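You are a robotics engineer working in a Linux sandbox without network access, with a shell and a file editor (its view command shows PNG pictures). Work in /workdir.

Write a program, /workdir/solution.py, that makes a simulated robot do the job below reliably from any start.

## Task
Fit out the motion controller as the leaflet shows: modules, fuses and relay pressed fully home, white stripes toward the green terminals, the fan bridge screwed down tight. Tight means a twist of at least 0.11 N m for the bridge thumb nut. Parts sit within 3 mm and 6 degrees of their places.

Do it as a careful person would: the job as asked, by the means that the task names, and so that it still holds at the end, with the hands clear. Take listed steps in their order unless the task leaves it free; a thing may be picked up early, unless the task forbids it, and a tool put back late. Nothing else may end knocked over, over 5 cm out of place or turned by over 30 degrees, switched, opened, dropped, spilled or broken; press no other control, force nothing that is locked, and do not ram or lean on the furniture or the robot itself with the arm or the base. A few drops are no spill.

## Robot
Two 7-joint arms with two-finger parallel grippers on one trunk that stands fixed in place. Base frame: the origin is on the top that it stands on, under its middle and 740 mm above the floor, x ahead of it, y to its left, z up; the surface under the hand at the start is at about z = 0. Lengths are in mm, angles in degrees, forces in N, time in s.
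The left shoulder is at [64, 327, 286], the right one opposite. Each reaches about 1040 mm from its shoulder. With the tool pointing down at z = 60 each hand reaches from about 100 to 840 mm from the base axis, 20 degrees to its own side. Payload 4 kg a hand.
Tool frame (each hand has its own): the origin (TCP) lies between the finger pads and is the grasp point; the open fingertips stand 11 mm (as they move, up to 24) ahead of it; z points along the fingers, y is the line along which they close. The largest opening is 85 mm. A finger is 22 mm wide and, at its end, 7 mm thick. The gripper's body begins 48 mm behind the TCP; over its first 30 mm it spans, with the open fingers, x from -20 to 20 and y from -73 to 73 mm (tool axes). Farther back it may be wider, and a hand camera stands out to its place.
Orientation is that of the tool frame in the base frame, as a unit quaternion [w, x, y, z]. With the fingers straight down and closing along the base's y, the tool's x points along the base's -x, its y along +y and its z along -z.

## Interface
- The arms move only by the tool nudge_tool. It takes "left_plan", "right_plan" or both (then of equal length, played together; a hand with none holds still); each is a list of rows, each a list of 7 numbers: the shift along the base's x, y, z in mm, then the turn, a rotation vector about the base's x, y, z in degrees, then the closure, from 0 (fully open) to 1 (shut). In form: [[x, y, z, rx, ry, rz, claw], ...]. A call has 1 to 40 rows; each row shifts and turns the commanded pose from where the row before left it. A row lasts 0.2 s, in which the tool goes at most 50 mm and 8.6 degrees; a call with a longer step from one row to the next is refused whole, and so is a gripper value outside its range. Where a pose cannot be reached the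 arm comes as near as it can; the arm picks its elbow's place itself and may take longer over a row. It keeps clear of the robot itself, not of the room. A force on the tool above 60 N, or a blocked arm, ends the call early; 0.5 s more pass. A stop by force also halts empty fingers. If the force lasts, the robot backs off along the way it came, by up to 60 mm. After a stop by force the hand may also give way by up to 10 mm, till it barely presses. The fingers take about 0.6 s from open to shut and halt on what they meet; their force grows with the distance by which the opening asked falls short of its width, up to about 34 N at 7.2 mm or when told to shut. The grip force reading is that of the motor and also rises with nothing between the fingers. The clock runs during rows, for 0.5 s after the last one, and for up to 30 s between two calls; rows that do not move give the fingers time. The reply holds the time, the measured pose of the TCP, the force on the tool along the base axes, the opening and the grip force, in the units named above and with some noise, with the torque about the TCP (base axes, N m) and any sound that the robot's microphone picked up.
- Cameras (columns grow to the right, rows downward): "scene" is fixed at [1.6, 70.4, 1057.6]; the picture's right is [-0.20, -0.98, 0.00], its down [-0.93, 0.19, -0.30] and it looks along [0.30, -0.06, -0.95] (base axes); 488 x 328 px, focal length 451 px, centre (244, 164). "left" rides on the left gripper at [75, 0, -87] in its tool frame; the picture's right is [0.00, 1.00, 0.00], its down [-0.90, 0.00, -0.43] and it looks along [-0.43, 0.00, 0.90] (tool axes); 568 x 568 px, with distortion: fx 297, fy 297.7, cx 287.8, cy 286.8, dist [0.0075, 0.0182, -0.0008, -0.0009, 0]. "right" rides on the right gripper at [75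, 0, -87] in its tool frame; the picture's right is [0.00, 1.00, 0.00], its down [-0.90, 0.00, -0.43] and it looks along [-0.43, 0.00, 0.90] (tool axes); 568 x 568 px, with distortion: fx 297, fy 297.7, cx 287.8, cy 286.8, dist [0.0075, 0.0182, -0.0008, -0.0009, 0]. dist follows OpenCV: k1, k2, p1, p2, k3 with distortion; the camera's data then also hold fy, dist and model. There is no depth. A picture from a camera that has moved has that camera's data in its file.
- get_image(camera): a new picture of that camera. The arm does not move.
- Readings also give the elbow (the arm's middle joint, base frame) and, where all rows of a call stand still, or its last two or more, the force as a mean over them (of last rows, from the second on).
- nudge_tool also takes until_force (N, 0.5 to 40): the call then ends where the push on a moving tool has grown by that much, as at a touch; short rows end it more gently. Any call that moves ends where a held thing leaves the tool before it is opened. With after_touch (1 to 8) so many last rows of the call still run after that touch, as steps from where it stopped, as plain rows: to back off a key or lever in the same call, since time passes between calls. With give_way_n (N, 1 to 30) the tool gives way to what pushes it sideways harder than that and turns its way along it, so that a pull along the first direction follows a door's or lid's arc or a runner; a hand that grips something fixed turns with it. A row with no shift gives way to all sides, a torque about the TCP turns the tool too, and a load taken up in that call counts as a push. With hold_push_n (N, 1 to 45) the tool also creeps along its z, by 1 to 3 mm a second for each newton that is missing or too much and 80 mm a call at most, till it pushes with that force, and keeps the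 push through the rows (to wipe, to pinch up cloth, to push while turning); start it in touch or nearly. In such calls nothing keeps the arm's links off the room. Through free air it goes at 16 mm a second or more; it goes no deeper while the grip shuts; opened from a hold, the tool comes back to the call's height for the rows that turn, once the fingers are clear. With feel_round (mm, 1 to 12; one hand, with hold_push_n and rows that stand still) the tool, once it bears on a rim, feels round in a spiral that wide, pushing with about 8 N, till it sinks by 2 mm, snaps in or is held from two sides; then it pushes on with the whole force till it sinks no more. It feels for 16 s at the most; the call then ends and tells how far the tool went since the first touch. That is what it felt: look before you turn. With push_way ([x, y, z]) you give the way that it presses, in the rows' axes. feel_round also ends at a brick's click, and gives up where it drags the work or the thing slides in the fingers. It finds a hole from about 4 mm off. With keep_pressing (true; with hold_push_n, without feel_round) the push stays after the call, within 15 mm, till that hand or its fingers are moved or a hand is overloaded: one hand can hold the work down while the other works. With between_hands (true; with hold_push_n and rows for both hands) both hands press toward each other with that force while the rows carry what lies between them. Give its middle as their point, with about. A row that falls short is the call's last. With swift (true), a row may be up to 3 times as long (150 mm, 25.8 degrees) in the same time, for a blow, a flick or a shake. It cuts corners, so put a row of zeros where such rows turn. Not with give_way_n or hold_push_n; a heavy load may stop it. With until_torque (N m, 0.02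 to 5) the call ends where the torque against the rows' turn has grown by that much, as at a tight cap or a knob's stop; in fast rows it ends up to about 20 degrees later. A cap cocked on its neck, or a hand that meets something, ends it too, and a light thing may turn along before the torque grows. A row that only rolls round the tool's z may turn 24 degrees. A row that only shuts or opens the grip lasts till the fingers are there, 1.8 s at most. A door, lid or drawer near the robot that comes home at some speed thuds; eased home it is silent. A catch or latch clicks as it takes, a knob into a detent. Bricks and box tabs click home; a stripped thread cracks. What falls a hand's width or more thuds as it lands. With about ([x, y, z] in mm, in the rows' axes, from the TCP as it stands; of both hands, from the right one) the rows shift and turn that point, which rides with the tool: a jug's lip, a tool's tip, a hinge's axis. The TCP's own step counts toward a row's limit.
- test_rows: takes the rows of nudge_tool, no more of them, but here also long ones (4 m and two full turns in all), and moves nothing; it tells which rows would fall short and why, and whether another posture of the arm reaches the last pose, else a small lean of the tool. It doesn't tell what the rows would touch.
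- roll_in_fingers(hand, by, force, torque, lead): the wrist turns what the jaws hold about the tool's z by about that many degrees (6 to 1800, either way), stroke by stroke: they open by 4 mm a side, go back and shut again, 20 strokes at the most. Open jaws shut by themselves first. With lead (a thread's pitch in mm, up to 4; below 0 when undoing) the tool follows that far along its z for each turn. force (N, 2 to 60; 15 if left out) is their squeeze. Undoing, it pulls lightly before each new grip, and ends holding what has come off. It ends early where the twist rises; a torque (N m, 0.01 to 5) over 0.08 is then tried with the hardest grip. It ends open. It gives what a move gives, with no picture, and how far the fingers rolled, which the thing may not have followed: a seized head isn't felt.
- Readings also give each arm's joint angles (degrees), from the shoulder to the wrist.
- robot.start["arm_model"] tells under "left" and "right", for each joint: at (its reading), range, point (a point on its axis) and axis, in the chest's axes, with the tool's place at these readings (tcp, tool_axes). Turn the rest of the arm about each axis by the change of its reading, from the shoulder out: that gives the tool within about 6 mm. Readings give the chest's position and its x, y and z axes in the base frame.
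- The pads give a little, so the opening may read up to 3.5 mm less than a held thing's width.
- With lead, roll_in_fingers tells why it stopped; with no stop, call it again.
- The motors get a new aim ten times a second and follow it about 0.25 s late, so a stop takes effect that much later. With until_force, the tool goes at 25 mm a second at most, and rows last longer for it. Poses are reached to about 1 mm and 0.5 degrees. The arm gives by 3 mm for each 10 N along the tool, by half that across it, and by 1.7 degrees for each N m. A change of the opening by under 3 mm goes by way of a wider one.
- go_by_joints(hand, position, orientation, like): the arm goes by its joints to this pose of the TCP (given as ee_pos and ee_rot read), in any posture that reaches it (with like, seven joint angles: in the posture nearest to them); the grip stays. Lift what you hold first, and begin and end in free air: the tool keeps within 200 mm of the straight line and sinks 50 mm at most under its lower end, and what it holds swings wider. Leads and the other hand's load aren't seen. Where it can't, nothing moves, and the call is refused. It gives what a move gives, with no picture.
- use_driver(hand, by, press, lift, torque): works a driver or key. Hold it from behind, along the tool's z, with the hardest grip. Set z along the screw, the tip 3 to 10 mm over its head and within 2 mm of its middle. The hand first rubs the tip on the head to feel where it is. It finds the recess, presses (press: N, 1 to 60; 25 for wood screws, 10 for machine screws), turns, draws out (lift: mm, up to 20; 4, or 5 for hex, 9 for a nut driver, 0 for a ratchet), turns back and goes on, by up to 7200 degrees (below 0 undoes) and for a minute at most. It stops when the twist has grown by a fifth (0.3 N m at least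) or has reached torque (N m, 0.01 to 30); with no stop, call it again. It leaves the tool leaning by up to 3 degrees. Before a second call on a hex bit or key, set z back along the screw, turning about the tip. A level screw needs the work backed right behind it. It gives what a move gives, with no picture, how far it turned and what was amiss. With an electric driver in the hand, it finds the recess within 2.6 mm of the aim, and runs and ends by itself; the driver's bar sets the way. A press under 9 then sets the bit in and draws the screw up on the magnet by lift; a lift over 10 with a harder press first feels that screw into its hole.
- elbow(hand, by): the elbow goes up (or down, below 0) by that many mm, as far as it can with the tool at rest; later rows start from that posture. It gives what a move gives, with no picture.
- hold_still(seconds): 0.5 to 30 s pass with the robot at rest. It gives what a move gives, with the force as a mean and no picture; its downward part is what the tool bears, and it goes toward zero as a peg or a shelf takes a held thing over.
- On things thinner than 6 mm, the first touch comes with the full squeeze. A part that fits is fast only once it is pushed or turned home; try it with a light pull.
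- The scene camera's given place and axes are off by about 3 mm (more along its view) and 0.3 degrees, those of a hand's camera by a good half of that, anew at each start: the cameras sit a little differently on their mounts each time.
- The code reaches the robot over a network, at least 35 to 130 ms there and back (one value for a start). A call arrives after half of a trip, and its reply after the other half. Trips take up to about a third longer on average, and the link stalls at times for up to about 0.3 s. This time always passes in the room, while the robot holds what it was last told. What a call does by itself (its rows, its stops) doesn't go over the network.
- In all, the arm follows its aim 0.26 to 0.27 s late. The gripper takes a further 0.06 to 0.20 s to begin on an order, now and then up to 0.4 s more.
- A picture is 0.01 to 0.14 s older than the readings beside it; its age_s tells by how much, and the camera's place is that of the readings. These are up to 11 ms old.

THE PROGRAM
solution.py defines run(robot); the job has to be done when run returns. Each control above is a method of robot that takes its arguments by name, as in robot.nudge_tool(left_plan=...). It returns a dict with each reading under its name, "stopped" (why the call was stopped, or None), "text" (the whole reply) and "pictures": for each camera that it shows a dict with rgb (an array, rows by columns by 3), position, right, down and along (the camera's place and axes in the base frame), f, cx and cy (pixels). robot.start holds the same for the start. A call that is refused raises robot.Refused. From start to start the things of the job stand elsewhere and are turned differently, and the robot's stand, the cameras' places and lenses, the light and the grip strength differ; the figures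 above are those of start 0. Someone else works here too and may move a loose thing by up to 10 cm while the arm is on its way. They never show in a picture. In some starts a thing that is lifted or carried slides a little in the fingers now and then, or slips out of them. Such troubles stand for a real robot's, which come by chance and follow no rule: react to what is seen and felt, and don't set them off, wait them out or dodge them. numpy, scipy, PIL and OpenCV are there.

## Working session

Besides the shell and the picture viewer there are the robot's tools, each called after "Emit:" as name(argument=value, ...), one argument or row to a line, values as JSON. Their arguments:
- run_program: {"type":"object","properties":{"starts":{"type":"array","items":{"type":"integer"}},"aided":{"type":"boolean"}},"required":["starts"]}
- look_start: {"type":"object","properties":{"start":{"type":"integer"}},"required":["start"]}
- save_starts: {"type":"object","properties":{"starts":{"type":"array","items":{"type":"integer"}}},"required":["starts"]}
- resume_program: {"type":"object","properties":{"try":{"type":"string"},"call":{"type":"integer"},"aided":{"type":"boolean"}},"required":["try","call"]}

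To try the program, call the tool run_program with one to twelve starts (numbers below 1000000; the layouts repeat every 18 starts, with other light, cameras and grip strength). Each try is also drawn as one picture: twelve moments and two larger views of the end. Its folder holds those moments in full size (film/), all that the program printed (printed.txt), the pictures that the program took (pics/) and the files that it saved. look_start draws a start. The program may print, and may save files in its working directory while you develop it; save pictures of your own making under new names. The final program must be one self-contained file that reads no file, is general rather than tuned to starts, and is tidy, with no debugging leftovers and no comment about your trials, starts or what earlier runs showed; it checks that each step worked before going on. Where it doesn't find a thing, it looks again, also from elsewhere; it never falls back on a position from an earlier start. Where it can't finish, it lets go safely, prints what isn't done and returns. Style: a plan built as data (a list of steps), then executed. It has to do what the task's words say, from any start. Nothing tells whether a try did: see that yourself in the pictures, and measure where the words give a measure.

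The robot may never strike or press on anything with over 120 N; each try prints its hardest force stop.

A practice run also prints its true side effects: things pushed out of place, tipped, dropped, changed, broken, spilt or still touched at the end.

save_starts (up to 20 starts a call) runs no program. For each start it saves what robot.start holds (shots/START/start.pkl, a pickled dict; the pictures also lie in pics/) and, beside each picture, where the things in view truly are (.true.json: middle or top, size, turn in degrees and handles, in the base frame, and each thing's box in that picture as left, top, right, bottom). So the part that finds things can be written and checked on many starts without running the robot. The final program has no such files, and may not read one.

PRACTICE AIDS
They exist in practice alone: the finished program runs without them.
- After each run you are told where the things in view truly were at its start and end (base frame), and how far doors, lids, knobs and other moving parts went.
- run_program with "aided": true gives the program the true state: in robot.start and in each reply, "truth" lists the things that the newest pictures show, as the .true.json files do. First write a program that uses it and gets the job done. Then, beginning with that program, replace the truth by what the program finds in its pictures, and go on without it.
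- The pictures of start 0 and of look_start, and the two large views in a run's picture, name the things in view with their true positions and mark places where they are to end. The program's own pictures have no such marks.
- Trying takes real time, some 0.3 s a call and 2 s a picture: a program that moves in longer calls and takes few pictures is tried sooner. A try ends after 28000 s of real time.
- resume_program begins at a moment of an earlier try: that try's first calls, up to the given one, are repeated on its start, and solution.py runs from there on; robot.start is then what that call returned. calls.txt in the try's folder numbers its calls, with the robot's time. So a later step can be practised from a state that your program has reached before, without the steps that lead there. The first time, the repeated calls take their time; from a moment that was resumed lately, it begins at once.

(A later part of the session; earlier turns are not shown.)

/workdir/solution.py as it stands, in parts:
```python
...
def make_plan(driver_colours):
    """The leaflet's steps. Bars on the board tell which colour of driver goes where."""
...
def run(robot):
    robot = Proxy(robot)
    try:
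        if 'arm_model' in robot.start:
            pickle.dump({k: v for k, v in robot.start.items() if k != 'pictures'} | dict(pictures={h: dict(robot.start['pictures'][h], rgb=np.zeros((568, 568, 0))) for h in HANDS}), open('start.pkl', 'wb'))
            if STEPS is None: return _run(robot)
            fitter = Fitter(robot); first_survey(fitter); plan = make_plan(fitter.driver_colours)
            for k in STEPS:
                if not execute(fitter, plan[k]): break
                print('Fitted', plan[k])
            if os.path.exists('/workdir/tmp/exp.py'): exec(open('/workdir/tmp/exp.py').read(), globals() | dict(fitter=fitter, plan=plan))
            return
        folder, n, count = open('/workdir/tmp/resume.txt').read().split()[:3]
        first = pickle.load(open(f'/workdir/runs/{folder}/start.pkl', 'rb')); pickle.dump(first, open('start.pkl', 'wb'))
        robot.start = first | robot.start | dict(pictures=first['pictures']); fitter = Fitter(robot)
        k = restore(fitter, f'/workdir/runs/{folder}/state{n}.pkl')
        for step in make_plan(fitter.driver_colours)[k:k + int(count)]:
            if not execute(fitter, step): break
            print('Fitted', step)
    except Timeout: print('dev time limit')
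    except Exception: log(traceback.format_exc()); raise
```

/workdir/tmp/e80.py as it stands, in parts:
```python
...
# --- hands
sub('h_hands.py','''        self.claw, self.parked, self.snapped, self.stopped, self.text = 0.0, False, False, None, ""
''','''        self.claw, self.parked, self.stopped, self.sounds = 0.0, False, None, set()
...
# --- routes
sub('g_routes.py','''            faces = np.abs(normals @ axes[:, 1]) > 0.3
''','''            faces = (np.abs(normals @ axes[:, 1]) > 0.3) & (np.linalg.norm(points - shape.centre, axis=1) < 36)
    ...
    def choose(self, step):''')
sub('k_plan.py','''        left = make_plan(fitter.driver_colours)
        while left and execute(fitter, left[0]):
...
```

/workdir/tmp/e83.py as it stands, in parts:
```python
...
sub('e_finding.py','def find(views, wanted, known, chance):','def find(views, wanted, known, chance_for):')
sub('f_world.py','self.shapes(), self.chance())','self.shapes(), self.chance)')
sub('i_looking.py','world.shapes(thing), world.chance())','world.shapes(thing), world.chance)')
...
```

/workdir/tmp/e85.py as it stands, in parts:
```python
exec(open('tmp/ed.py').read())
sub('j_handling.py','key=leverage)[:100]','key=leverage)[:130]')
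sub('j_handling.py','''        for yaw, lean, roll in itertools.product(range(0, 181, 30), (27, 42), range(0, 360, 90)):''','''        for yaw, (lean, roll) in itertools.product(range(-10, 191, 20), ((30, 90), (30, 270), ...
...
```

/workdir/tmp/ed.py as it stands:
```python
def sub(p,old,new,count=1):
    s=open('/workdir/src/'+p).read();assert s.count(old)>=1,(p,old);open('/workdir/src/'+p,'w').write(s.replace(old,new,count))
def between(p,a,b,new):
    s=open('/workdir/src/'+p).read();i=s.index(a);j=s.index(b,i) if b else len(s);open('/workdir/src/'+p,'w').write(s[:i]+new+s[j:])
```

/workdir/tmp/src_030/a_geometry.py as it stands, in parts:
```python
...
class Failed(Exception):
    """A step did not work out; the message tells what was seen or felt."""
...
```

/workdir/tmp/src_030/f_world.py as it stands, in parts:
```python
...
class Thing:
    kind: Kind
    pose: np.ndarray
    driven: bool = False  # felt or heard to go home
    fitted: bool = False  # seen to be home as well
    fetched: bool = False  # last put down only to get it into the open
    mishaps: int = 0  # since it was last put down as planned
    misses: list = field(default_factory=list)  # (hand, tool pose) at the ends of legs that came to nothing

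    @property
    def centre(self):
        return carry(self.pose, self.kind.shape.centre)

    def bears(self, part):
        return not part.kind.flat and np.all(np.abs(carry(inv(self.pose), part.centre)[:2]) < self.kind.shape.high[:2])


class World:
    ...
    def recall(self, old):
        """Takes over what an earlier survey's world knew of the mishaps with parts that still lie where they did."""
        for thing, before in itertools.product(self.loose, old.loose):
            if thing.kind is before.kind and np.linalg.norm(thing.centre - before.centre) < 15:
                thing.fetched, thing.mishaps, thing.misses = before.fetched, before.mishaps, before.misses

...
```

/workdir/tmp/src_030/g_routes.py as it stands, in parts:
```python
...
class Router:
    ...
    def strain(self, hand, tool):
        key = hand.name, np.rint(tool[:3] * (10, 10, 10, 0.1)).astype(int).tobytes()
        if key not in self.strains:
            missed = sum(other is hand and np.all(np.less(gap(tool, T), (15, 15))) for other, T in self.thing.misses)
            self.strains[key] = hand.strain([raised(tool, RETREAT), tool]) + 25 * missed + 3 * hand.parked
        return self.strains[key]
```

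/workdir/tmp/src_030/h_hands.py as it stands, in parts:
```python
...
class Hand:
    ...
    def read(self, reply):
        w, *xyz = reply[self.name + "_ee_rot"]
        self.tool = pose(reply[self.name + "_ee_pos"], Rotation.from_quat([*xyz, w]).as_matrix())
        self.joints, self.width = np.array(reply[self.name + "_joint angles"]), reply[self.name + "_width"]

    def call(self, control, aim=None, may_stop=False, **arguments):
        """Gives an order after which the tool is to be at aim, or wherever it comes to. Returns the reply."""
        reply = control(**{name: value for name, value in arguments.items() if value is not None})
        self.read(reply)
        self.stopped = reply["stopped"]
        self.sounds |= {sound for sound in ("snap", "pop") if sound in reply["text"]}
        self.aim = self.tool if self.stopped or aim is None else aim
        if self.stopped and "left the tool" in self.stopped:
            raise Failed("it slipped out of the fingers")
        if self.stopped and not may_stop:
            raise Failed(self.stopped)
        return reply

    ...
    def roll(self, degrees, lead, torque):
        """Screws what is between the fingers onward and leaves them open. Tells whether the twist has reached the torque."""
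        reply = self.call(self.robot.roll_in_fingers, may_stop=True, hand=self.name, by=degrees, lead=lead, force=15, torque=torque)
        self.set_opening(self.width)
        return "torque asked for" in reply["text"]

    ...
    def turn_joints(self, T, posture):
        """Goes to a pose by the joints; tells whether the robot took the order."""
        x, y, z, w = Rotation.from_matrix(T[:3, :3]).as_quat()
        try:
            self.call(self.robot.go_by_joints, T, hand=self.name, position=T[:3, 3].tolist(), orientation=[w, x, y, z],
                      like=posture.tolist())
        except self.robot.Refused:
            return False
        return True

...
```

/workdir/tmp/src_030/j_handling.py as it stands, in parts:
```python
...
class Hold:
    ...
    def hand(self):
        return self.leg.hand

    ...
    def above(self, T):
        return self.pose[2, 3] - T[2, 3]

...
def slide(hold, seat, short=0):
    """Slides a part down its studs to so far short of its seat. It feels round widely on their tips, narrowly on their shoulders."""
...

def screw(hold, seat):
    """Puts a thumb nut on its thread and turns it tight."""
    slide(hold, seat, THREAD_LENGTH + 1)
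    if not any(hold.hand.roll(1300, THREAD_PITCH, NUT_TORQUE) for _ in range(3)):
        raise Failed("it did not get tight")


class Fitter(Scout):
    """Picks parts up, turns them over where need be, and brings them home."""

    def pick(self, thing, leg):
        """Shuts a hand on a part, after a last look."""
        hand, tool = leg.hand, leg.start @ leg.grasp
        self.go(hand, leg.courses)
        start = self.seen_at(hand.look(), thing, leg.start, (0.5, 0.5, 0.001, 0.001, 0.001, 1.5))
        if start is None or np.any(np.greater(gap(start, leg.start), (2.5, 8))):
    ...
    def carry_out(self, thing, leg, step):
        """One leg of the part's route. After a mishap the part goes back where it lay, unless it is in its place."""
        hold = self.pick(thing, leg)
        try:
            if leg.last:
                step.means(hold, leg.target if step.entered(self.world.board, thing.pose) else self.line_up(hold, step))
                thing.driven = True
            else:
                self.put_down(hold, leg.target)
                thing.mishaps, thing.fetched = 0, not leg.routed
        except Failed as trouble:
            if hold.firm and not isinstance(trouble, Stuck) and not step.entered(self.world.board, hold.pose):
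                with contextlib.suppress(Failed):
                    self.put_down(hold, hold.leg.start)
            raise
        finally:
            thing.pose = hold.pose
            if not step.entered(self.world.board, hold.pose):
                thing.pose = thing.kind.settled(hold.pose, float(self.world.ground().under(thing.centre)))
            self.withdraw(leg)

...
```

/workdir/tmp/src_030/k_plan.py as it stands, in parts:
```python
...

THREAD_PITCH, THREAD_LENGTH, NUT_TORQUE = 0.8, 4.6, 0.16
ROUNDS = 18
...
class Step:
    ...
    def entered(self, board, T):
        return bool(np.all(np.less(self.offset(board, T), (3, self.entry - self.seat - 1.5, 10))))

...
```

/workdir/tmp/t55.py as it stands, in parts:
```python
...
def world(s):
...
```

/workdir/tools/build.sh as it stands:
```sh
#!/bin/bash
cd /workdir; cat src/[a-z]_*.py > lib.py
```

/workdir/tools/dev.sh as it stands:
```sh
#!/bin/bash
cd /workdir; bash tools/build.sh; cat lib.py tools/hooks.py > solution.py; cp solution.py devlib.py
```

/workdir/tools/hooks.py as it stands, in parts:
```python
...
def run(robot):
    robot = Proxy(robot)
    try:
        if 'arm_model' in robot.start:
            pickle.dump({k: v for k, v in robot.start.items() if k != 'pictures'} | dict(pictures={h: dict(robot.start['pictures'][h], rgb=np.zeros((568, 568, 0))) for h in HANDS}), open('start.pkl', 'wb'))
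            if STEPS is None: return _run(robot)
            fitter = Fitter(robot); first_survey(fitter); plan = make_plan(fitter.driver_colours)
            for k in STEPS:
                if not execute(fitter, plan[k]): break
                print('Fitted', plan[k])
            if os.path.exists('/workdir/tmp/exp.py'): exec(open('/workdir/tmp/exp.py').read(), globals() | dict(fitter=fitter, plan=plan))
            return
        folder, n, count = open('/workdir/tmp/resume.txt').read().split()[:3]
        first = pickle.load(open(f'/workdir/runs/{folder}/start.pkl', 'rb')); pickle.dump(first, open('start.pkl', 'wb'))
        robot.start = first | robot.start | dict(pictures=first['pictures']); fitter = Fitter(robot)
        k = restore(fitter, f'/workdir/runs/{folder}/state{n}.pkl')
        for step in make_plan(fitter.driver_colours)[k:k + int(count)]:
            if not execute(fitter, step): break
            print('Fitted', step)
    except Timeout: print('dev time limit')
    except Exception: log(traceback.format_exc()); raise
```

```bash
cd /workdir && cat src/a_geometry.py src/i_looking.py
```

```text
"""Fits out the motion controller: drivers, relay, fuses, modules, spacers, fan bridge and thumb nuts.

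Lengths are in mm, angles in degrees, forces in N. Poses are 4 x 4 matrices.
"""
import contextlib
import copy
import itertools
from collections.abc import Callable
from dataclasses import dataclass, field, replace
from functools import cache, cached_property

import cv2
import numpy as np
from scipy.spatial import ConvexHull, KDTree
from scipy.spatial.transform import Rotation

cv2.setNumThreads(1)
HANDS = ("left", "right")
X, Y, Z = np.eye(3)


class Failed(Exception):
    """A step did not work out; the message tells what was seen or felt."""


class Lost(Failed):
    """A thing is not where it was last seen."""


class Stuck(Failed):
    """A part doesn't come away."""


# ---------------------------------------------------------------- geometry

def unit(v):
    return v / np.linalg.norm(v, axis=-1, keepdims=True)


def pose(place=(0, 0, 0), axes=np.eye(3)):
    T = np.eye(4)
    T[:3, :3], T[:3, 3] = axes, place
    return T


def shift(x=0.0, y=0.0, z=0.0):
    return pose((x, y, z))


def turn(axis, degrees=1.0):
    return pose(axes=cv2.Rodrigues(np.radians(degrees) * np.asarray(axis, float))[0])


def inv(T):
    return pose(-T[:3, :3].T @ T[:3, 3], T[:3, :3].T)


def carry(T, points):
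    return np.asarray(points) @ T[:3, :3].T + T[:3, 3]


def turned_about(T, point, rotvec):
    return shift(*point) @ turn(rotvec) @ shift(*-np.asarray(point)) @ T


def rotvec(axes):
    return Rotation.from_matrix(axes).as_rotvec(degrees=True)


def angle(a, b):
    return np.degrees(np.arccos(np.clip(np.dot(unit(a), unit(b)), -1, 1)))


def gap(A, B):
    """Distance and angle between two poses."""
    cosine = (np.trace(A[:3, :3].T @ B[:3, :3]) - 1) / 2
    return np.linalg.norm(A[:3, 3] - B[:3, 3]), np.degrees(np.arccos(np.clip(cosine, -1, 1)))


def swing(a, b):
    """The shortest turn from direction a to direction b, as a rotation vector."""
    axis = np.cross(a, b)
    return axis / (np.linalg.norm(axis) + 1e-12) * angle(a, b)


def arc(start, end, long_way):
    """Poses 12 mm or 2.7 degrees apart on the straight line from start to end, spinning about the vertical the short or long way."""
    change = end[:3, :3] @ start[:3, :3].T
    spin = np.degrees(np.arctan2(change[1, 0] - change[0, 1], change[0, 0] + change[1, 1]))
    lean = rotvec(turn(Z, -spin)[:3, :3] @ change)
    spin -= 360 * long_way * np.sign(spin)
    way = end[:3, 3] - start[:3, 3]
    count = int(max(np.linalg.norm(way) / 12, np.hypot(spin, np.linalg.norm(lean)) / 2.7)) + 2
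    return [pose(start[:3, 3] + share * way, (turn(Z, share * spin) @ turn(lean, share) @ start)[:3, :3])
            for share in np.linspace(0, 1, count)]


def every(count, path):
    """The end of a path and every so many poses on the way there."""
    return [*path[count:-1:count], path[-1]]


def box_points(low, high, step):
    """Points on the faces of a box."""
    ticks = [np.linspace(a, b, max(2, int(np.ceil((b - a) / step)) + 1)) for a, b in zip(low, high)]
    grid = np.stack(np.meshgrid(*ticks, indexing="ij"), -1).reshape(-1, 3)
    return grid[((grid == low) | (grid == high)).any(1)]


DOWN = turn(Y, 180)


# ---------------------------------------------------------------- getting about and looking

LOOKOUTS = ((380, 430, 70), (380, 230, 70), (360, 0, 70), (300, -100, -10), (290, 120, -30), (330, 420, -70))  # x, y, yaw
BOARD_SIGHTS = ((80, 25), (170, -10), (-90, 5), (0, -15))  # yaw and lean of the tool
CLOSE_SIGHTS = np.array([(25, 70, 70), (25, -70, 70), (-45, 0, 65), (-75, 0, 85)])  # where the part is in the tool frame


class Scout:
    """The two hands, of which one works while the other is parked, and what they have seen."""

    def __init__(self, robot):
        self.hands, self.world = [Hand(robot, name) for name in HANDS], World()
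        self.surveys, self.driver_colours = 0, None

    def other(self, hand):
        return self.hands[hand is self.hands[0]]

    def park(self, hand, room=None):
        if not hand.parked:
            with contextlib.suppress(Failed):
                hand.travel(upright_at(hand.park), room or Room(self.world.relief()))
                hand.parked = True

    def go(self, hand, courses):
        """Parks the other hand, opens this one and takes it to the start of the best of the (cost, poses). Returns these."""
        self.park(self.other(hand))
        if hand.claw:
            hand.grip(FULL_OPENING)
        return hand.travel(courses, Room(self.world.relief()))

    def look_from(self, hand, choices):
        """A view for each list of (cost, poses) that the hand can get to."""
        views = []
        for courses in choices:
            with contextlib.suppress(Failed):
                self.go(hand, courses)
                views.append(hand.look())
        return views

    def overview(self, hand):
        """Views of the hand's side of the table, each time from somewhat different places."""
        choices = []
        for lookout in LOOKOUTS:
            x, y, yaw = lookout + RANDOM.uniform(-30, 30, 3) * (self.surveys > 0)
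            choices.append([(abs(more), [shift(x, hand.side * y, 240) @ turn(Z, hand.side * yaw + more) @ DOWN]) for more in (0, 25, -25)])
        views = self.look_from(hand, choices)
        if views and not self.surveys:
            hand.camera.balance([view.rgb for view in views])
        return views

    def board_views(self, hand):
        middle = shift(*self.world.board.pose[:2, 3], 20)
        room, choices = Room(self.world.relief()), []
        for yaw, lean in BOARD_SIGHTS:
            courses = []
            for more, other in itertools.product(range(-60, 61, 20), (lean, 0, -lean)):
                T = middle @ turn(Z, hand.side * yaw + more) @ turn(Y, other) @ DOWN @ shift(-35, 0, -105)
                lack = max(25 - room.headroom(T), 0)
                courses.append((abs(more) + 3 * abs(other - lean) + lack, [shift(z=lack) @ T]))
            choices.append(courses)
        return [view.behind(self.world.on_board()) for view in self.look_from(hand, choices)]

    def survey(self, parts):
        """Looks the table over with both hands, and finds the board, the trays and those of the parts that aren't fitted."""
        views = [view for hand in self.hands for view in self.overview(hand)]
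        self.surveys += 1
        old, world = self.world, World(Table(views), self.world.sought_in_vain)
        world.take_in(views, ["controller"])
        if world.board is None:
            raise Failed("the controller is not to be seen")
        for thing in old.things:
            if old.board.bears(thing):
                world.add(replace(thing, pose=world.board.pose @ inv(old.board.pose) @ thing.pose))
        for name in ("module tray", "fan bridge", "fan tray"):
            world.take_in(views, [name])
        self.world = world
        near = [view for hand in self.hands[::-1] for view in self.board_views(hand)]
        if self.driver_colours is None:
            world.move_board(calibrate(near, MARKS, world.board.pose))
            judge_blur(near, TERMINALS[::2], world.board.pose)
            self.driver_colours = [bar_colour(near, bar, world.board.pose) for bar in COLOUR_BARS]
        else:
            world.move_board(refine(near, MARKS, world.board.pose, FLAT, softens=(3, 2, 2, 1.2, 0.6, 0.6)))
        world.take_in(views + near, parts(self.driver_colours))
        world.recall(old)
        for thing in world.things[1:]:
            if thing.kind.shape.radius > 50:
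                world.relocate(views, thing)

    def viewpoints(self, hand, thing, distance):
        """The (cost, tool pose) from which a hand can look at a part; after a mishap, chance has a say in the costs."""
        room, points = Room(self.world.relief()), []
        for sight, lean, yaw in itertools.product(CLOSE_SIGHTS * distance, (0, 20, -20), range(0, 360, 30)):
            T = shift(*thing.centre) @ turn(Z, yaw) @ turn(Y, lean) @ DOWN @ shift(*-sight)
            lack = max(22 - room.headroom(T), 0)
            cost = abs(lean) + 0.7 * lack + 0.3 * sight[2] + RANDOM.uniform(0, 20) * bool(thing.mishaps)
            if lack < 200:
                points.append((cost + hand.strain([shift(z=lack) @ T]), shift(z=lack) @ T))
        return sorted(points, key=lambda point: point[0])

    def views_of(self, thing, distance):
        """Views from three sides of where a part should be, by the hand that gets there more easily."""
        points, views = {hand: self.viewpoints(hand, thing, distance) for hand in self.hands}, []
        hand = min(self.hands, key=lambda hand: np.mean([min(cost, 200) for cost, _ in points[hand][:12]] or 200) + 12 * hand.parked)

        def sameness(T):
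            line = (T @ MOUNT)[:3, 3] - thing.centre
            return sum(3 * max(42 - angle(line, view.eye[:3, 3] - thing.centre), 0) for view in views)

        for _ in range(3):
            self.go(hand, sorted(((cost + sameness(T), [T]) for cost, T in points[hand]), key=lambda course: course[0])[:16])
            views.append(hand.look())
        return views

    def inspect(self, thing):
        """Finds the exact pose of a part, and of those beside it. If it isn't there, it looks round from higher up."""
        world, close, place = self.world, 1.8 if thing.kind.shape.radius > 50 else 1, thing.centre
        for _ in range(3):
            views = self.views_of(thing, close)
            if world.relocate(views, thing):
                for other in world.beside(thing):
                    world.relocate(views, other)
                return
            thing.mishaps += 1
            views += self.views_of(thing, 2.3)
            nearby = find(views, [thing.kind], world.shapes(thing), world.chance)
            if not nearby:
                break
            thing.pose = nearby[0].pose
        world.things.remove(thing)
        world.sought_in_vain.append((thing.kind, place))
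        raise Lost("it is not where it was")

    def seen_at(self, view, thing, T, spread):
        """The pose of a part that should be at T, or None if the view doesn't show it there."""
        kind, view = thing.kind, view.behind(self.world.blockers(thing))
        T = refine([view], [kind.shape], T, spread, softens=(2, 1.2, 1.2, 0.6, 0.6))
        evidences = evidence_round([view], kind, carry(T, kind.shape.centre), self.world.shapes(thing))
        return T if evidences and present(evidences, kind, T) else None

    def follow_board(self, view):
        """Keeps up with small shifts of the board."""
        views, T, fits = [view.behind(self.world.on_board())], self.world.board.pose, []
        for doubt, softens in [(0.7, (2, 1.2))] + [(3, (5, 4, 4, 3, 3, 2, 2))] * 3:
            T = refine(views, MARKS, T, np.multiply(doubt, (1, 1, 0.001, 0.001, 0.001, 0.55)), softens=(*softens, 1.2, 0.6, 0.6))
            fits.append((agreement(views, MARKS, T), T))
            if fits[-1][0] > 0.8:
                break
        agreed, T = max(fits, key=lambda fit: fit[0])
        if agreed < 0.52:
            raise Lost("the board is not where it was")
        self.world.move_board(T)
```

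```bash
cd /workdir && grep -n "FAIL in advance" runs/030_start70/log.txt runs/030_start66/log.txt runs/030_start54/log.txt | cut -c1-150; for p in "did not snap" "did not slide" ; do grep -B24 "FAIL in advance.*$p" runs/030_start70/log.txt | cut -c1-170; echo; done
```

```text
runs/030_start70/log.txt:170: 177    313 FAIL in advance : it slipped out of the fingers
runs/030_start70/log.txt:271: 273    462 FAIL in advance : it did not snap into its socket
runs/030_start70/log.txt:481: 465    758 FAIL in advance : it slipped out of the fingers
runs/030_start70/log.txt:506: 488    798 FAIL in advance : the fingers shut to 0 mm, which doesn't fit the part
runs/030_start70/log.txt:684: 620    995 FAIL in advance : the arm found no way there
runs/030_start70/log.txt:1001: 879   1451 FAIL in advance : it did not slide down
runs/030_start66/log.txt:402: 386    628 FAIL in advance : the fingers shut to 0 mm, which doesn't fit the part
runs/030_start66/log.txt:533: 505    839 FAIL in advance : it slipped out of the fingers
runs/030_start66/log.txt:865: 800   1486 FAIL in advance : the fingers met something
runs/030_start54/log.txt:542: 498    796 FAIL in advance : it slipped out of the fingers
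runs/030_start54/log.txt:597: 550    866 FAIL in advance : the fingers met something
runs/030_start54/log.txt:918: 825   1596 FAIL in advance : it is not seen to be home
 256    420    . nudge l  [337.  499.5  81.5] F [0.7 1.2 0.1] w 11.8  
 256    420 glide False False [414.2  55.6] [ 18.4  46.6  76.9 128.6 121.6 -56.1 -81.9]
 256    420 glide False True [414.2  55.6] [ 18.4  46.6  76.9 128.6 121.6 -56.1 -81.9]
 257    425    . go_by l  [396.1 127.1 397. ] F [-0.5  0.5 -0.3] w 11.8  5s
 257    425 detour [ 35.  -23.2  12.2 141.4  73.7 -11.2 -60.6] 0s
 259    430    . nudge l  [271.1  90.5  88.9] F [-0.8 -0.6 -0.2] w 11.8  
 259    430 glide True False [1.4 0.2] [175.7 -60.   92.7 129.1  67.3  70.  -61.3]
 260    431    . nudge l {'until_force': 5} [272.9  89.9  85.3] F [ 0.8 -0.5  0.2] w 11.8 ['left hand out of reach, approached as far as the arm can: row 2 (row 2'] 
 261    431 in hand [-0.2  0.1 -0.   0.  -0.   0. ] [273.1  89.4  60.4] T0 yaw-148 | err [ 0.1 -0.6 -0.6] true T0 yaw-148.0
 261    431 board [-0.2 -0.4 -0. ] a0.95
 262    433    . nudge l  [274.2  90.3  77.9] F [0.2 0.3 0. ] w 11.8  
 263    433    . nudge l {'until_force': 12} [274.3  90.3  78. ] F [ 0.8 -0.3  0.3] w 11.8 ['left hand out of reach, approached as far as the arm can: row 1 (row 1'] 
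 263    433 lowered [-2.1  1.4 28. ]
 264    446    . nudge l {'hold_push_n': 18, 'feel_round': 3} [276.2  90.1  72.9] F [-0.1  0.9  0.3] w 11.8 ['left hand out of reach, approached as far as the arm can: ro
 265    447    . nudge l {'until_force': 5} [274.5  89.6  82.8] F [ 0.4  0.  -0.9] w 11.8  
 266    450    . weigh -0.04 -0.02
 267    452    . nudge l  [275.   90.4 112.2] F [1.1 0.5 0.1] w 11.8  
 269    456    . nudge l  [335.2 499.8  75.5] F [-0.4 -0.3 -0.1] w 11.8  
 269    456 glide True False [1.7 0.5] [ 97.2 -71.8  85.7 129.   73.   82.4 -42.7]
 270    458    . nudge l {'until_force': 5} [335.4 499.7  43.7] F [ 0.1 -0.8 -0.2] w 11.8  
 271    459    . nudge l {'until_force': 2.5} [334.2 499.5  38.9] F [0.1 0.  1.2] w 11.8 ['stopped in row 4 (left hand): the force on the tool changed by as much'] 
 271    459 release [-267.1 -316.6  -11.4]
 272    460    . nudge l  [335.3 499.9  38.7] F [ 0.3 -0.4  0.5] w 20.0  
 273    462    . nudge l  [336.8 499.8 103.9] F [-0.4 -0.2 -0.4] w 20.0  
 273    462 FAIL in advance : it did not snap into its socket

 864   1348 in hand [ 0.  -0.1  0.1  0.1  0.1 -0. ] [323.1 121.2  85.2] T0 yaw-148 | err [0.1 0.2 9.2] true T1 yaw-36.0
 864   1348 board [-0.3 -0.1  0.2] a0.90
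 865   1350    . nudge r  [321.6 121.6 104.4] F [ 0.3  0.3 -0.8] w 11.7  
 866   1351    . nudge r {'until_force': 4} [322.8 122.3  97.1] F [-0.3 -0.2  0.7] w 11.7 ['stopped in row 4 (right hand): the force on the tool changed by as muc'] 
 866   1351 lowered [-0.9 -0.6 44.2]
 867   1357    . nudge r {'hold_push_n': 9, 'feel_round': 3} [321.8 120.9  62.9] F [ 0.3 -0.3  0. ] w 11.7 ['the right tool went since the first touch: [-0.8, -1.6, -34.0
 868   1358    . nudge r {'until_force': 4} [321.9 120.9  62.8] F [-0.6 -0.4  0.8] w 11.7 ['stopped in row 2 (right hand): the force on the tool changed by as muc'] 
 868   1358 lowered [-0.1  0.1  9.9]
 869   1375    . nudge r {'hold_push_n': 6, 'feel_round': 1} [321.7 121.1  62.8] F [-0.7 -0.2  4.4] w 11.7 ['the right tool went since the first touch: [-0.3, 0.1, 0.0]']
 870   1376    . nudge r {'until_force': 4} [321.8 121.1  62.8] F [0.3 0.5 0. ] w 11.7 ['stopped in row 2 (right hand): the force on the tool changed by as muc'] 
 870   1376 lowered [-0.  -0.1  9.9]
 871   1393    . nudge r {'hold_push_n': 6, 'feel_round': 1} [321.4 121.   62.8] F [1.6 0.4 4.4] w 11.7 ['the right tool went since the first touch: [-0.2, 0.0, 0.0]'] 
 872   1394    . nudge r {'until_force': 4} [321.3 121.   62.8] F [ 1.4  1.3 -0.2] w 11.7 ['stopped in row 2 (right hand): the force on the tool changed by as muc'] 
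 872   1394 lowered [ 0.  -0.3  9.9]
 873   1411    . nudge r {'hold_push_n': 6, 'feel_round': 1} [321.3 121.1  62.7] F [ 3.8 -0.3  6.3] w 11.7 ['the right tool went since the first touch: [-0.1, 0.1, 0.0]']
 874   1413    . nudge r {'until_force': 4} [321.4 121.   62.7] F [ 2.4  0.6 -0.5] w 11.7 ['stopped in row 2 (right hand): the force on the tool changed by as muc'] 
 874   1413 lowered [ 0.1 -0.3  9.8]
 875   1430    . nudge r {'hold_push_n': 6, 'feel_round': 1} [321.3 120.9  62.7] F [5.5 1.7 5.7] w 11.7 ['the right tool went since the first touch: [-0.1, 0.0, 0.0]'] 
 876   1431    . nudge r {'until_force': 4} [321.3 120.9  62.7] F [0.5 0.4 0.1] w 11.7 ['stopped in row 3 (right hand): the force on the tool changed by as muc'] 
 876   1431 lowered [ 0.  -0.4  9.8]
 877   1448    . nudge r {'hold_push_n': 6, 'feel_round': 1} [321.3 120.9  62.7] F [ 0.6 -0.1  5.3] w 11.7 ['the right tool went since the first touch: [-0.1, 0.1, 0.0]']
 877   1448 release [-0.2 -0.9  9.8]
 878   1450    . nudge r  [321.3 120.7  62.5] F [-0.5  1.2  0. ] w 19.7  
 879   1451    . nudge r  [317.9 120.  124.6] F [-0.1  0.2 -0.5] w 19.7  
 879   1451 FAIL in advance : it did not slide down
```

```bash
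cd /workdir && python3 - <<'E'
exec(open('tmp/ed.py').read())
between('j_handling.py','def screw(hold, seat):','class Fitter(Scout):','''def screw(hold, seat):
    """Puts a thumb nut on its thread and turns it tight. A twist that comes early counts only from a new grip on the stud."""
    to_go = 360 * THREAD_LENGTH / THREAD_PITCH if hold.above(seat) > THREAD_LENGTH + 4 else 0
    slide(hold, seat, THREAD_LENGTH + 1)
    for _ in range(4):
        rolled, tight = hold.hand.roll(1300, THREAD_PITCH, NUT_TORQUE)
        to_go -= rolled
        if tight and to_go > 0:
            raise Failed("the twist rose before the end of the thread")
        if tight:
            return
    raise Failed("it did not get tight")


''')
sub('k_plan.py','0.8, 4.6, 0.16','0.8, 4.7, 0.16')
sub('h_hands.py','''and leaves them open. Tells whether the twist has reached the torque."""''','''and leaves them open. Tells how far, and whether the torque was reached."""''')
sub('h_hands.py','return "torque asked for" in reply["text"]','return abs(reply["fingers rolled"]), "torque asked for" in reply["text"]')
sub('a_geometry.py','''class Stuck(Failed):''','''class Refused(Failed):
    """The robot did not take an order."""


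class Stuck(Failed):''')
sub('h_hands.py','''        reply = control(**{name: value for name, value in arguments.items() if value is not None})
''','''        try:
            reply = control(**{name: value for name, value in arguments.items() if value is not None})
        except self.robot.Refused as refusal:
            raise Refused(refusal) from refusal
''')
sub('h_hands.py','''                      like=posture.tolist())
        except self.robot.Refused:''','''                      like=posture.tolist())
        except Refused:''')
sub('f_world.py','''    misses: list = field''','''    foiled: "Hand" = None  # the one that last failed to pull it loose
    misses: list = field''')
sub('f_world.py','''                thing.fetched, thing.mishaps, thing.misses = before.fetched, before.mishaps, before.misses''','''                thing.fetched, thing.mishaps, thing.foiled, thing.misses = before.fetched, before.mishaps, before.foiled, before.misses''')
sub('g_routes.py','+ 25 * missed + 3 * hand.parked','+ 25 * missed + 150 * (hand is self.thing.foiled) + 3 * hand.parked')
sub('j_handling.py','''            if hold.firm and not isinstance(trouble, Stuck) and not step.entered(self.world.board, hold.pose):
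''','''            if isinstance(trouble, Stuck):
                thing.foiled = leg.hand
            elif hold.firm and not step.entered(self.world.board, hold.pose):
''')
E
grep -n "def screw" -A16 src/j_handling.py; tools/dev.sh; echo "030_start54 792 1" > tmp/resume.txt; awk 'length>140' lib.py | wc -l; awk 'length>130' lib.py | wc -l;  awk 'length>120' lib.py | wc -l
```

```text
65:def screw(hold, seat):
66-    """Puts a thumb nut on its thread and turns it tight. A twist that comes early counts only from a new grip on the stud."""
67-    to_go = 360 * THREAD_LENGTH / THREAD_PITCH if hold.above(seat) > THREAD_LENGTH + 4 else 0
68-    slide(hold, seat, THREAD_LENGTH + 1)
69-    for _ in range(4):
70-        rolled, tight = hold.hand.roll(1300, THREAD_PITCH, NUT_TORQUE)
71-        to_go -= rolled
72-        if tight and to_go > 0:
73-            raise Failed("the twist rose before the end of the thread")
74-        if tight:
75-            return
76-    raise Failed("it did not get tight")
77-
78-
79-class Fitter(Scout):
80-    """Picks parts up, turns them over where need be, and brings them home."""
81-
1
30
96
```

Emit:
resume_program(
  try="030_start54",
  call=792,
  aided=true,
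)

```text
start 54: the program crashed; ended at 1421 s after 0 calls; force stops 0; side effects: none; picture: runs/031_start54/film.png
truly, at the start (base frame, mm): motion controller middle [303.0, 44.0, 29.0], turned -177.0 degrees; brass spacer middle [466.0, 53.0, 15.0], turned -88.0 degrees; brass spacer middle [418.0, -168.0, 23.0], turned -166.0 degrees; fan bridge middle [388.0, -303.0, 12.0], turned -148.0 degrees; red driver module middle [347.0, 171.0, 11.0], turned -174.0 degrees; purple driver module middle [445.0, 103.0, 11.0], turned -149.0 degrees; red driver module middle [459.0, 173.0, 11.0], turned -95.0 degrees; purple driver module middle [178.0, 371.0, 11.0], turned 111.0 degrees; purple driver module middle [466.0, 14.0, 11.0], turned 164.0 degrees; blue fuse middle [366.0, 246.0, 11.0], turned -56.0 degrees; yellow fuse middle [410.0, 435.0, 3.0], turned 139.0 degrees; relay middle [227.0, 429.0, 15.0], turned -58.0 degrees; processor module middle [467.0, 271.0, 10.0], turned 165.0 degrees; radio module middle [237.0, 145.0, 10.0], turned 73.0 degrees; bridge thumb nut middle [201.0, -78.0, 8.0], turned 173.0 degrees; bridge thumb nut middle [333.0, -81.0, 10.0], turned -20.0 degrees
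truly, at the end (base frame, mm): motion controller middle [304.0, 44.0, 29.0], turned -177.0 degrees; brass spacer middle [397.0, 21.0, 27.0], turned -20.0 degrees; brass spacer middle [213.0, 12.0, 27.0], turned 134.0 degrees; fan bridge middle [305.0, 16.0, 49.0], turned -178.0 degrees; red driver module middle [369.0, 19.0, 25.0], turned -177.0 degrees; purple driver module middle [337.0, 18.0, 25.0], turned -178.0 degrees; red driver module middle [305.0, 17.0, 25.0], turned -177.0 degrees; purple driver module middle [241.0, 13.0, 25.0], turned -177.0 degrees; purple driver module middle [273.0, 15.0, 25.0], turned -177.0 degrees; blue fuse middle [381.0, 62.0, 24.0], turned 3.0 degrees; yellow fuse middle [379.0, 94.0, 24.0], turned 3.0 degrees; relay middle [338.0, 77.0, 30.0], turned -177.0 degrees; processor module middle [288.0, 75.0, 24.0], turned -178.0 degrees; radio module middle [236.0, 74.0, 24.0], turned -177.0 degrees; bridge thumb nut middle [397.0, 20.0, 54.0], turned 173.0 degrees; bridge thumb nut middle [321.0, -363.0, 8.0], turned 67.0 degrees
Traceback (most recent call last):
  File "solution.py", line 2371, in run
    pickle.dump({k: v for k, v in robot.start.items() if k != 'pictures'} | dict(pictures={h: dict(robot.start['pictures'][h], rgb=np.zeros((568, 568, 0))) for h in HANDS}), open('start.pkl', 'wb'))
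                                                                                                   ~~~~~~~~~~~~~~~~~~~~~~~^^^
KeyError: 'left'
```

```bash
cd /workdir && sed -i "s/if 'arm_model' in robot.start:/if 'arm_model' in robot.start and len(robot.start['pictures']) == 3 and robot.start.get('time_s', 1) == 0:/" tools/hooks.py && tools/dev.sh
```

```text
(no output)
```

Emit:
resume_program(
  try="030_start54",
  call=792,
  aided=true,
)

```text
start 54: the program ran to its end; ended at 1662 s after 38 calls; force stops 0; side effects: none; picture: runs/032_start54/film.png
truly, at the start (base frame, mm): motion controller middle [303.0, 44.0, 29.0], turned -177.0 degrees; brass spacer middle [466.0, 53.0, 15.0], turned -88.0 degrees; brass spacer middle [418.0, -168.0, 23.0], turned -166.0 degrees; fan bridge middle [388.0, -303.0, 12.0], turned -148.0 degrees; red driver module middle [347.0, 171.0, 11.0], turned -174.0 degrees; purple driver module middle [445.0, 103.0, 11.0], turned -149.0 degrees; red driver module middle [459.0, 173.0, 11.0], turned -95.0 degrees; purple driver module middle [178.0, 371.0, 11.0], turned 111.0 degrees; purple driver module middle [466.0, 14.0, 11.0], turned 164.0 degrees; blue fuse middle [366.0, 246.0, 11.0], turned -56.0 degrees; yellow fuse middle [410.0, 435.0, 3.0], turned 139.0 degrees; relay middle [227.0, 429.0, 15.0], turned -58.0 degrees; processor module middle [467.0, 271.0, 10.0], turned 165.0 degrees; radio module middle [237.0, 145.0, 10.0], turned 73.0 degrees; bridge thumb nut middle [201.0, -78.0, 8.0], turned 173.0 degrees; bridge thumb nut middle [333.0, -81.0, 10.0], turned -20.0 degrees
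truly, at the end (base frame, mm): motion controller middle [302.0, 43.0, 29.0], turned -177.0 degrees; brass spacer middle [395.0, 20.0, 27.0], turned -20.0 degrees; brass spacer middle [211.0, 10.0, 27.0], turned 134.0 degrees; fan bridge middle [303.0, 15.0, 49.0], turned -177.0 degrees; red driver module middle [367.0, 18.0, 25.0], turned -177.0 degrees; purple driver module middle [335.0, 17.0, 25.0], turned -177.0 degrees; red driver module middle [303.0, 15.0, 25.0], turned -177.0 degrees; purple driver module middle [239.0, 12.0, 25.0], turned -177.0 degrees; purple driver module middle [271.0, 14.0, 25.0], turned -177.0 degrees; blue fuse middle [379.0, 61.0, 24.0], turned 3.0 degrees; yellow fuse middle [377.0, 93.0, 24.0], turned 3.0 degrees; relay middle [336.0, 76.0, 30.0], turned -177.0 degrees; processor module middle [286.0, 74.0, 24.0], turned -177.0 degrees; radio module middle [234.0, 72.0, 24.0], turned -177.0 degrees; bridge thumb nut middle [395.0, 20.0, 54.0], turned 173.0 degrees; bridge thumb nut middle [211.0, 10.0, 54.0], turned -124.0 degrees
Fitted thumb nut (second stud)
```

```bash
cd /workdir && tail -24 runs/032_start54/log.txt | cut -c1-200; grep -n "^82[0-9]" runs/030_start54/calls.txt; ls runs/030_start54/state8*
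```

```text
 812   1451    . nudge r  [ 320.7 -362.8   30.2] F [-0.3  0.1 -0.6] w 21.8  
 813   1452    . nudge r {'until_force': 5} [ 320.3 -362.8   39.7] F [-0.2  0.6  0.1] w 21.8  
 814   1456    . weigh 0.05 -0.07
 815   1457    . nudge r  [ 320.4 -363.4   70.2] F [-0.1 -0.5 -0.7] w 21.8  
 817   1463    . nudge r  [212.9  11.5 114.7] F [-0.2  0.3 -0.1] w 21.8  
 817   1463 glide True True [1.2 0.3] [ 42.9  28.6 -30.9 115.2  21.2  41.9 -24.4]
 818   1464    . nudge r {'until_force': 5} [212.7  12.2 100.2] F [ 0.3  0.3 -0.8] w 21.8  
 819   1464 in hand [-0.3  0.2  0.3  0.1  0.3 -0. ] [212.8  12.1  77.7] T0 yaw-27 | err [-0.2  0.1 -0.3] true T0 yaw-106.0
 819   1464 board [0.2 1.  0.2] a0.92
 820   1466    . nudge r  [213.4  13.2  92.9] F [-0.4  0.8  0.1] w 21.8  
 821   1467    . nudge r {'until_force': 4} [213.   12.7  87.2] F [ 0.3 -1.2 -0.2] w 21.8 ['stopped in row 4 (right hand): the force on the tool changed by as muc'] 
 821   1467 lowered [ 0.3 -0.  11.1]
 822   1485    . nudge r {'hold_push_n': 9, 'feel_round': 3} [211.2  10.6  79.6] F [-1.7 -2.4  7.8] w 21.4 ['the right tool went since the first touch: [-1.4, -1.9, -1.2]'] 
 823   1486    . nudge r {'until_force': 4} [211.2  10.6  79.6] F [-0.7 -0.8  0.9] w 21.4 ['stopped in row 2 (right hand): the force on the tool changed by as muc'] 
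 823   1486 lowered [-0.5 -2.3  3.5]
 824   1548    . roll_ r {'by': 1300} [211.6  10.9  78.1] F [-0.8  0.   0.2] w 32.5 ['fingers rolled: 920.0', 'strokes: 6'] 
 825   1618    . roll_ r {'by': 1300} [211.4  10.   76.9] F [ 0.5  0.2 -0.3] w 32.5 ['fingers rolled: 900.0', 'strokes: 6'] 
 826   1657    . roll_ r {'by': 1300} [211.5  11.1  75.8] F [ 0.2 -0.1 -0.5] w 32.8 ['fingers rolled: 320.0', 'strokes: 4', 'stopped: the twist at the wrist rose to the torque asked for'] 
 826   1657 release [-0.6 -0.9  0.1]
 827   1659    . nudge r  [211.5  11.1  75.8] F [0.4 0.1 0.6] w 29.0  
 828   1660    . nudge r  [211.1  10.9 142.9] F [-0.7 -0.6  0.3] w 29.0  
 829   1662    . nudge r  [211.2  11.2 141.9] F [ 1.1 -0.3  0. ] w 85.2  
 830   1662 board [-1.5 -1.3  0.2] a0.93
 830   1662 seen thumb nut [-0.1  0.  -1.3 -1.2 -0.5 -0. ] q2.1 a0.00
820:820 1522.6 s roll_in_fingers
821:821 1591.3 s roll_in_fingers
822:822 1592.6 s nudge_tool
823:823 1594.4 s nudge_tool
824:824 1595.6 s nudge_tool
825:825 1595.6 s get_image
826:826 1596.2 s test_rows
827:827 1598.6 s nudge_tool
828:828 1599.4 s go_by_joints
829:829 1599.5 s get_image
runs/030_start54/state825.pkl
runs/030_start54/state87.pkl
```

```bash
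cd /workdir && echo "030_start54 825 1" > tmp/resume.txt && python3 - <<'E'
s=open('solution.py').read()
s=s.replace("        for step in make_plan(fitter.driver_colours)[k:k + int(count)]:","        for t in fitter.world.loose: t.driven = False\n        for step in make_plan(fitter.driver_colours)[k:k + int(count)]:")
open('solution.py','w').write(s)
E
```

```text
(no output)
```

Emit:
resume_program(
  try="030_start54",
  call=825,
  aided=true,
)

```text
start 54: the program ran to its end; ended at 1673 s after 26 calls; force stops 0; side effects: none; picture: runs/033_start54/film.png
truly, at the start (base frame, mm): motion controller middle [303.0, 44.0, 29.0], turned -177.0 degrees; brass spacer middle [466.0, 53.0, 15.0], turned -88.0 degrees; brass spacer middle [418.0, -168.0, 23.0], turned -166.0 degrees; fan bridge middle [388.0, -303.0, 12.0], turned -148.0 degrees; red driver module middle [347.0, 171.0, 11.0], turned -174.0 degrees; purple driver module middle [445.0, 103.0, 11.0], turned -149.0 degrees; red driver module middle [459.0, 173.0, 11.0], turned -95.0 degrees; purple driver module middle [178.0, 371.0, 11.0], turned 111.0 degrees; purple driver module middle [466.0, 14.0, 11.0], turned 164.0 degrees; blue fuse middle [366.0, 246.0, 11.0], turned -56.0 degrees; yellow fuse middle [410.0, 435.0, 3.0], turned 139.0 degrees; relay middle [227.0, 429.0, 15.0], turned -58.0 degrees; processor module middle [467.0, 271.0, 10.0], turned 165.0 degrees; radio module middle [237.0, 145.0, 10.0], turned 73.0 degrees; bridge thumb nut middle [201.0, -78.0, 8.0], turned 173.0 degrees; bridge thumb nut middle [333.0, -81.0, 10.0], turned -20.0 degrees
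truly, at the end (base frame, mm): motion controller middle [303.0, 44.0, 29.0], turned -177.0 degrees; brass spacer middle [213.0, 12.0, 27.0], turned 134.0 degrees; fan bridge middle [305.0, 16.0, 49.0], turned -178.0 degrees; red driver module middle [368.0, 19.0, 25.0], turned -177.0 degrees; purple driver module middle [337.0, 17.0, 25.0], turned -178.0 degrees; red driver module middle [305.0, 16.0, 25.0], turned -177.0 degrees; purple driver module middle [241.0, 13.0, 25.0], turned -177.0 degrees; purple driver module middle [273.0, 15.0, 25.0], turned -177.0 degrees; blue fuse middle [381.0, 61.0, 24.0], turned 3.0 degrees; yellow fuse middle [379.0, 93.0, 24.0], turned 3.0 degrees; relay middle [338.0, 77.0, 30.0], turned -177.0 degrees; processor module middle [288.0, 75.0, 24.0], turned -177.0 degrees; radio module middle [236.0, 73.0, 24.0], turned -177.0 degrees; bridge thumb nut middle [397.0, 20.0, 54.0], turned 173.0 degrees; bridge thumb nut middle [213.0, 12.0, 54.0], turned -46.0 degrees; fan parts board middle [348.0, -175.0, 10.0], turned -90.0 degrees
Fitted thumb nut (second stud)
```

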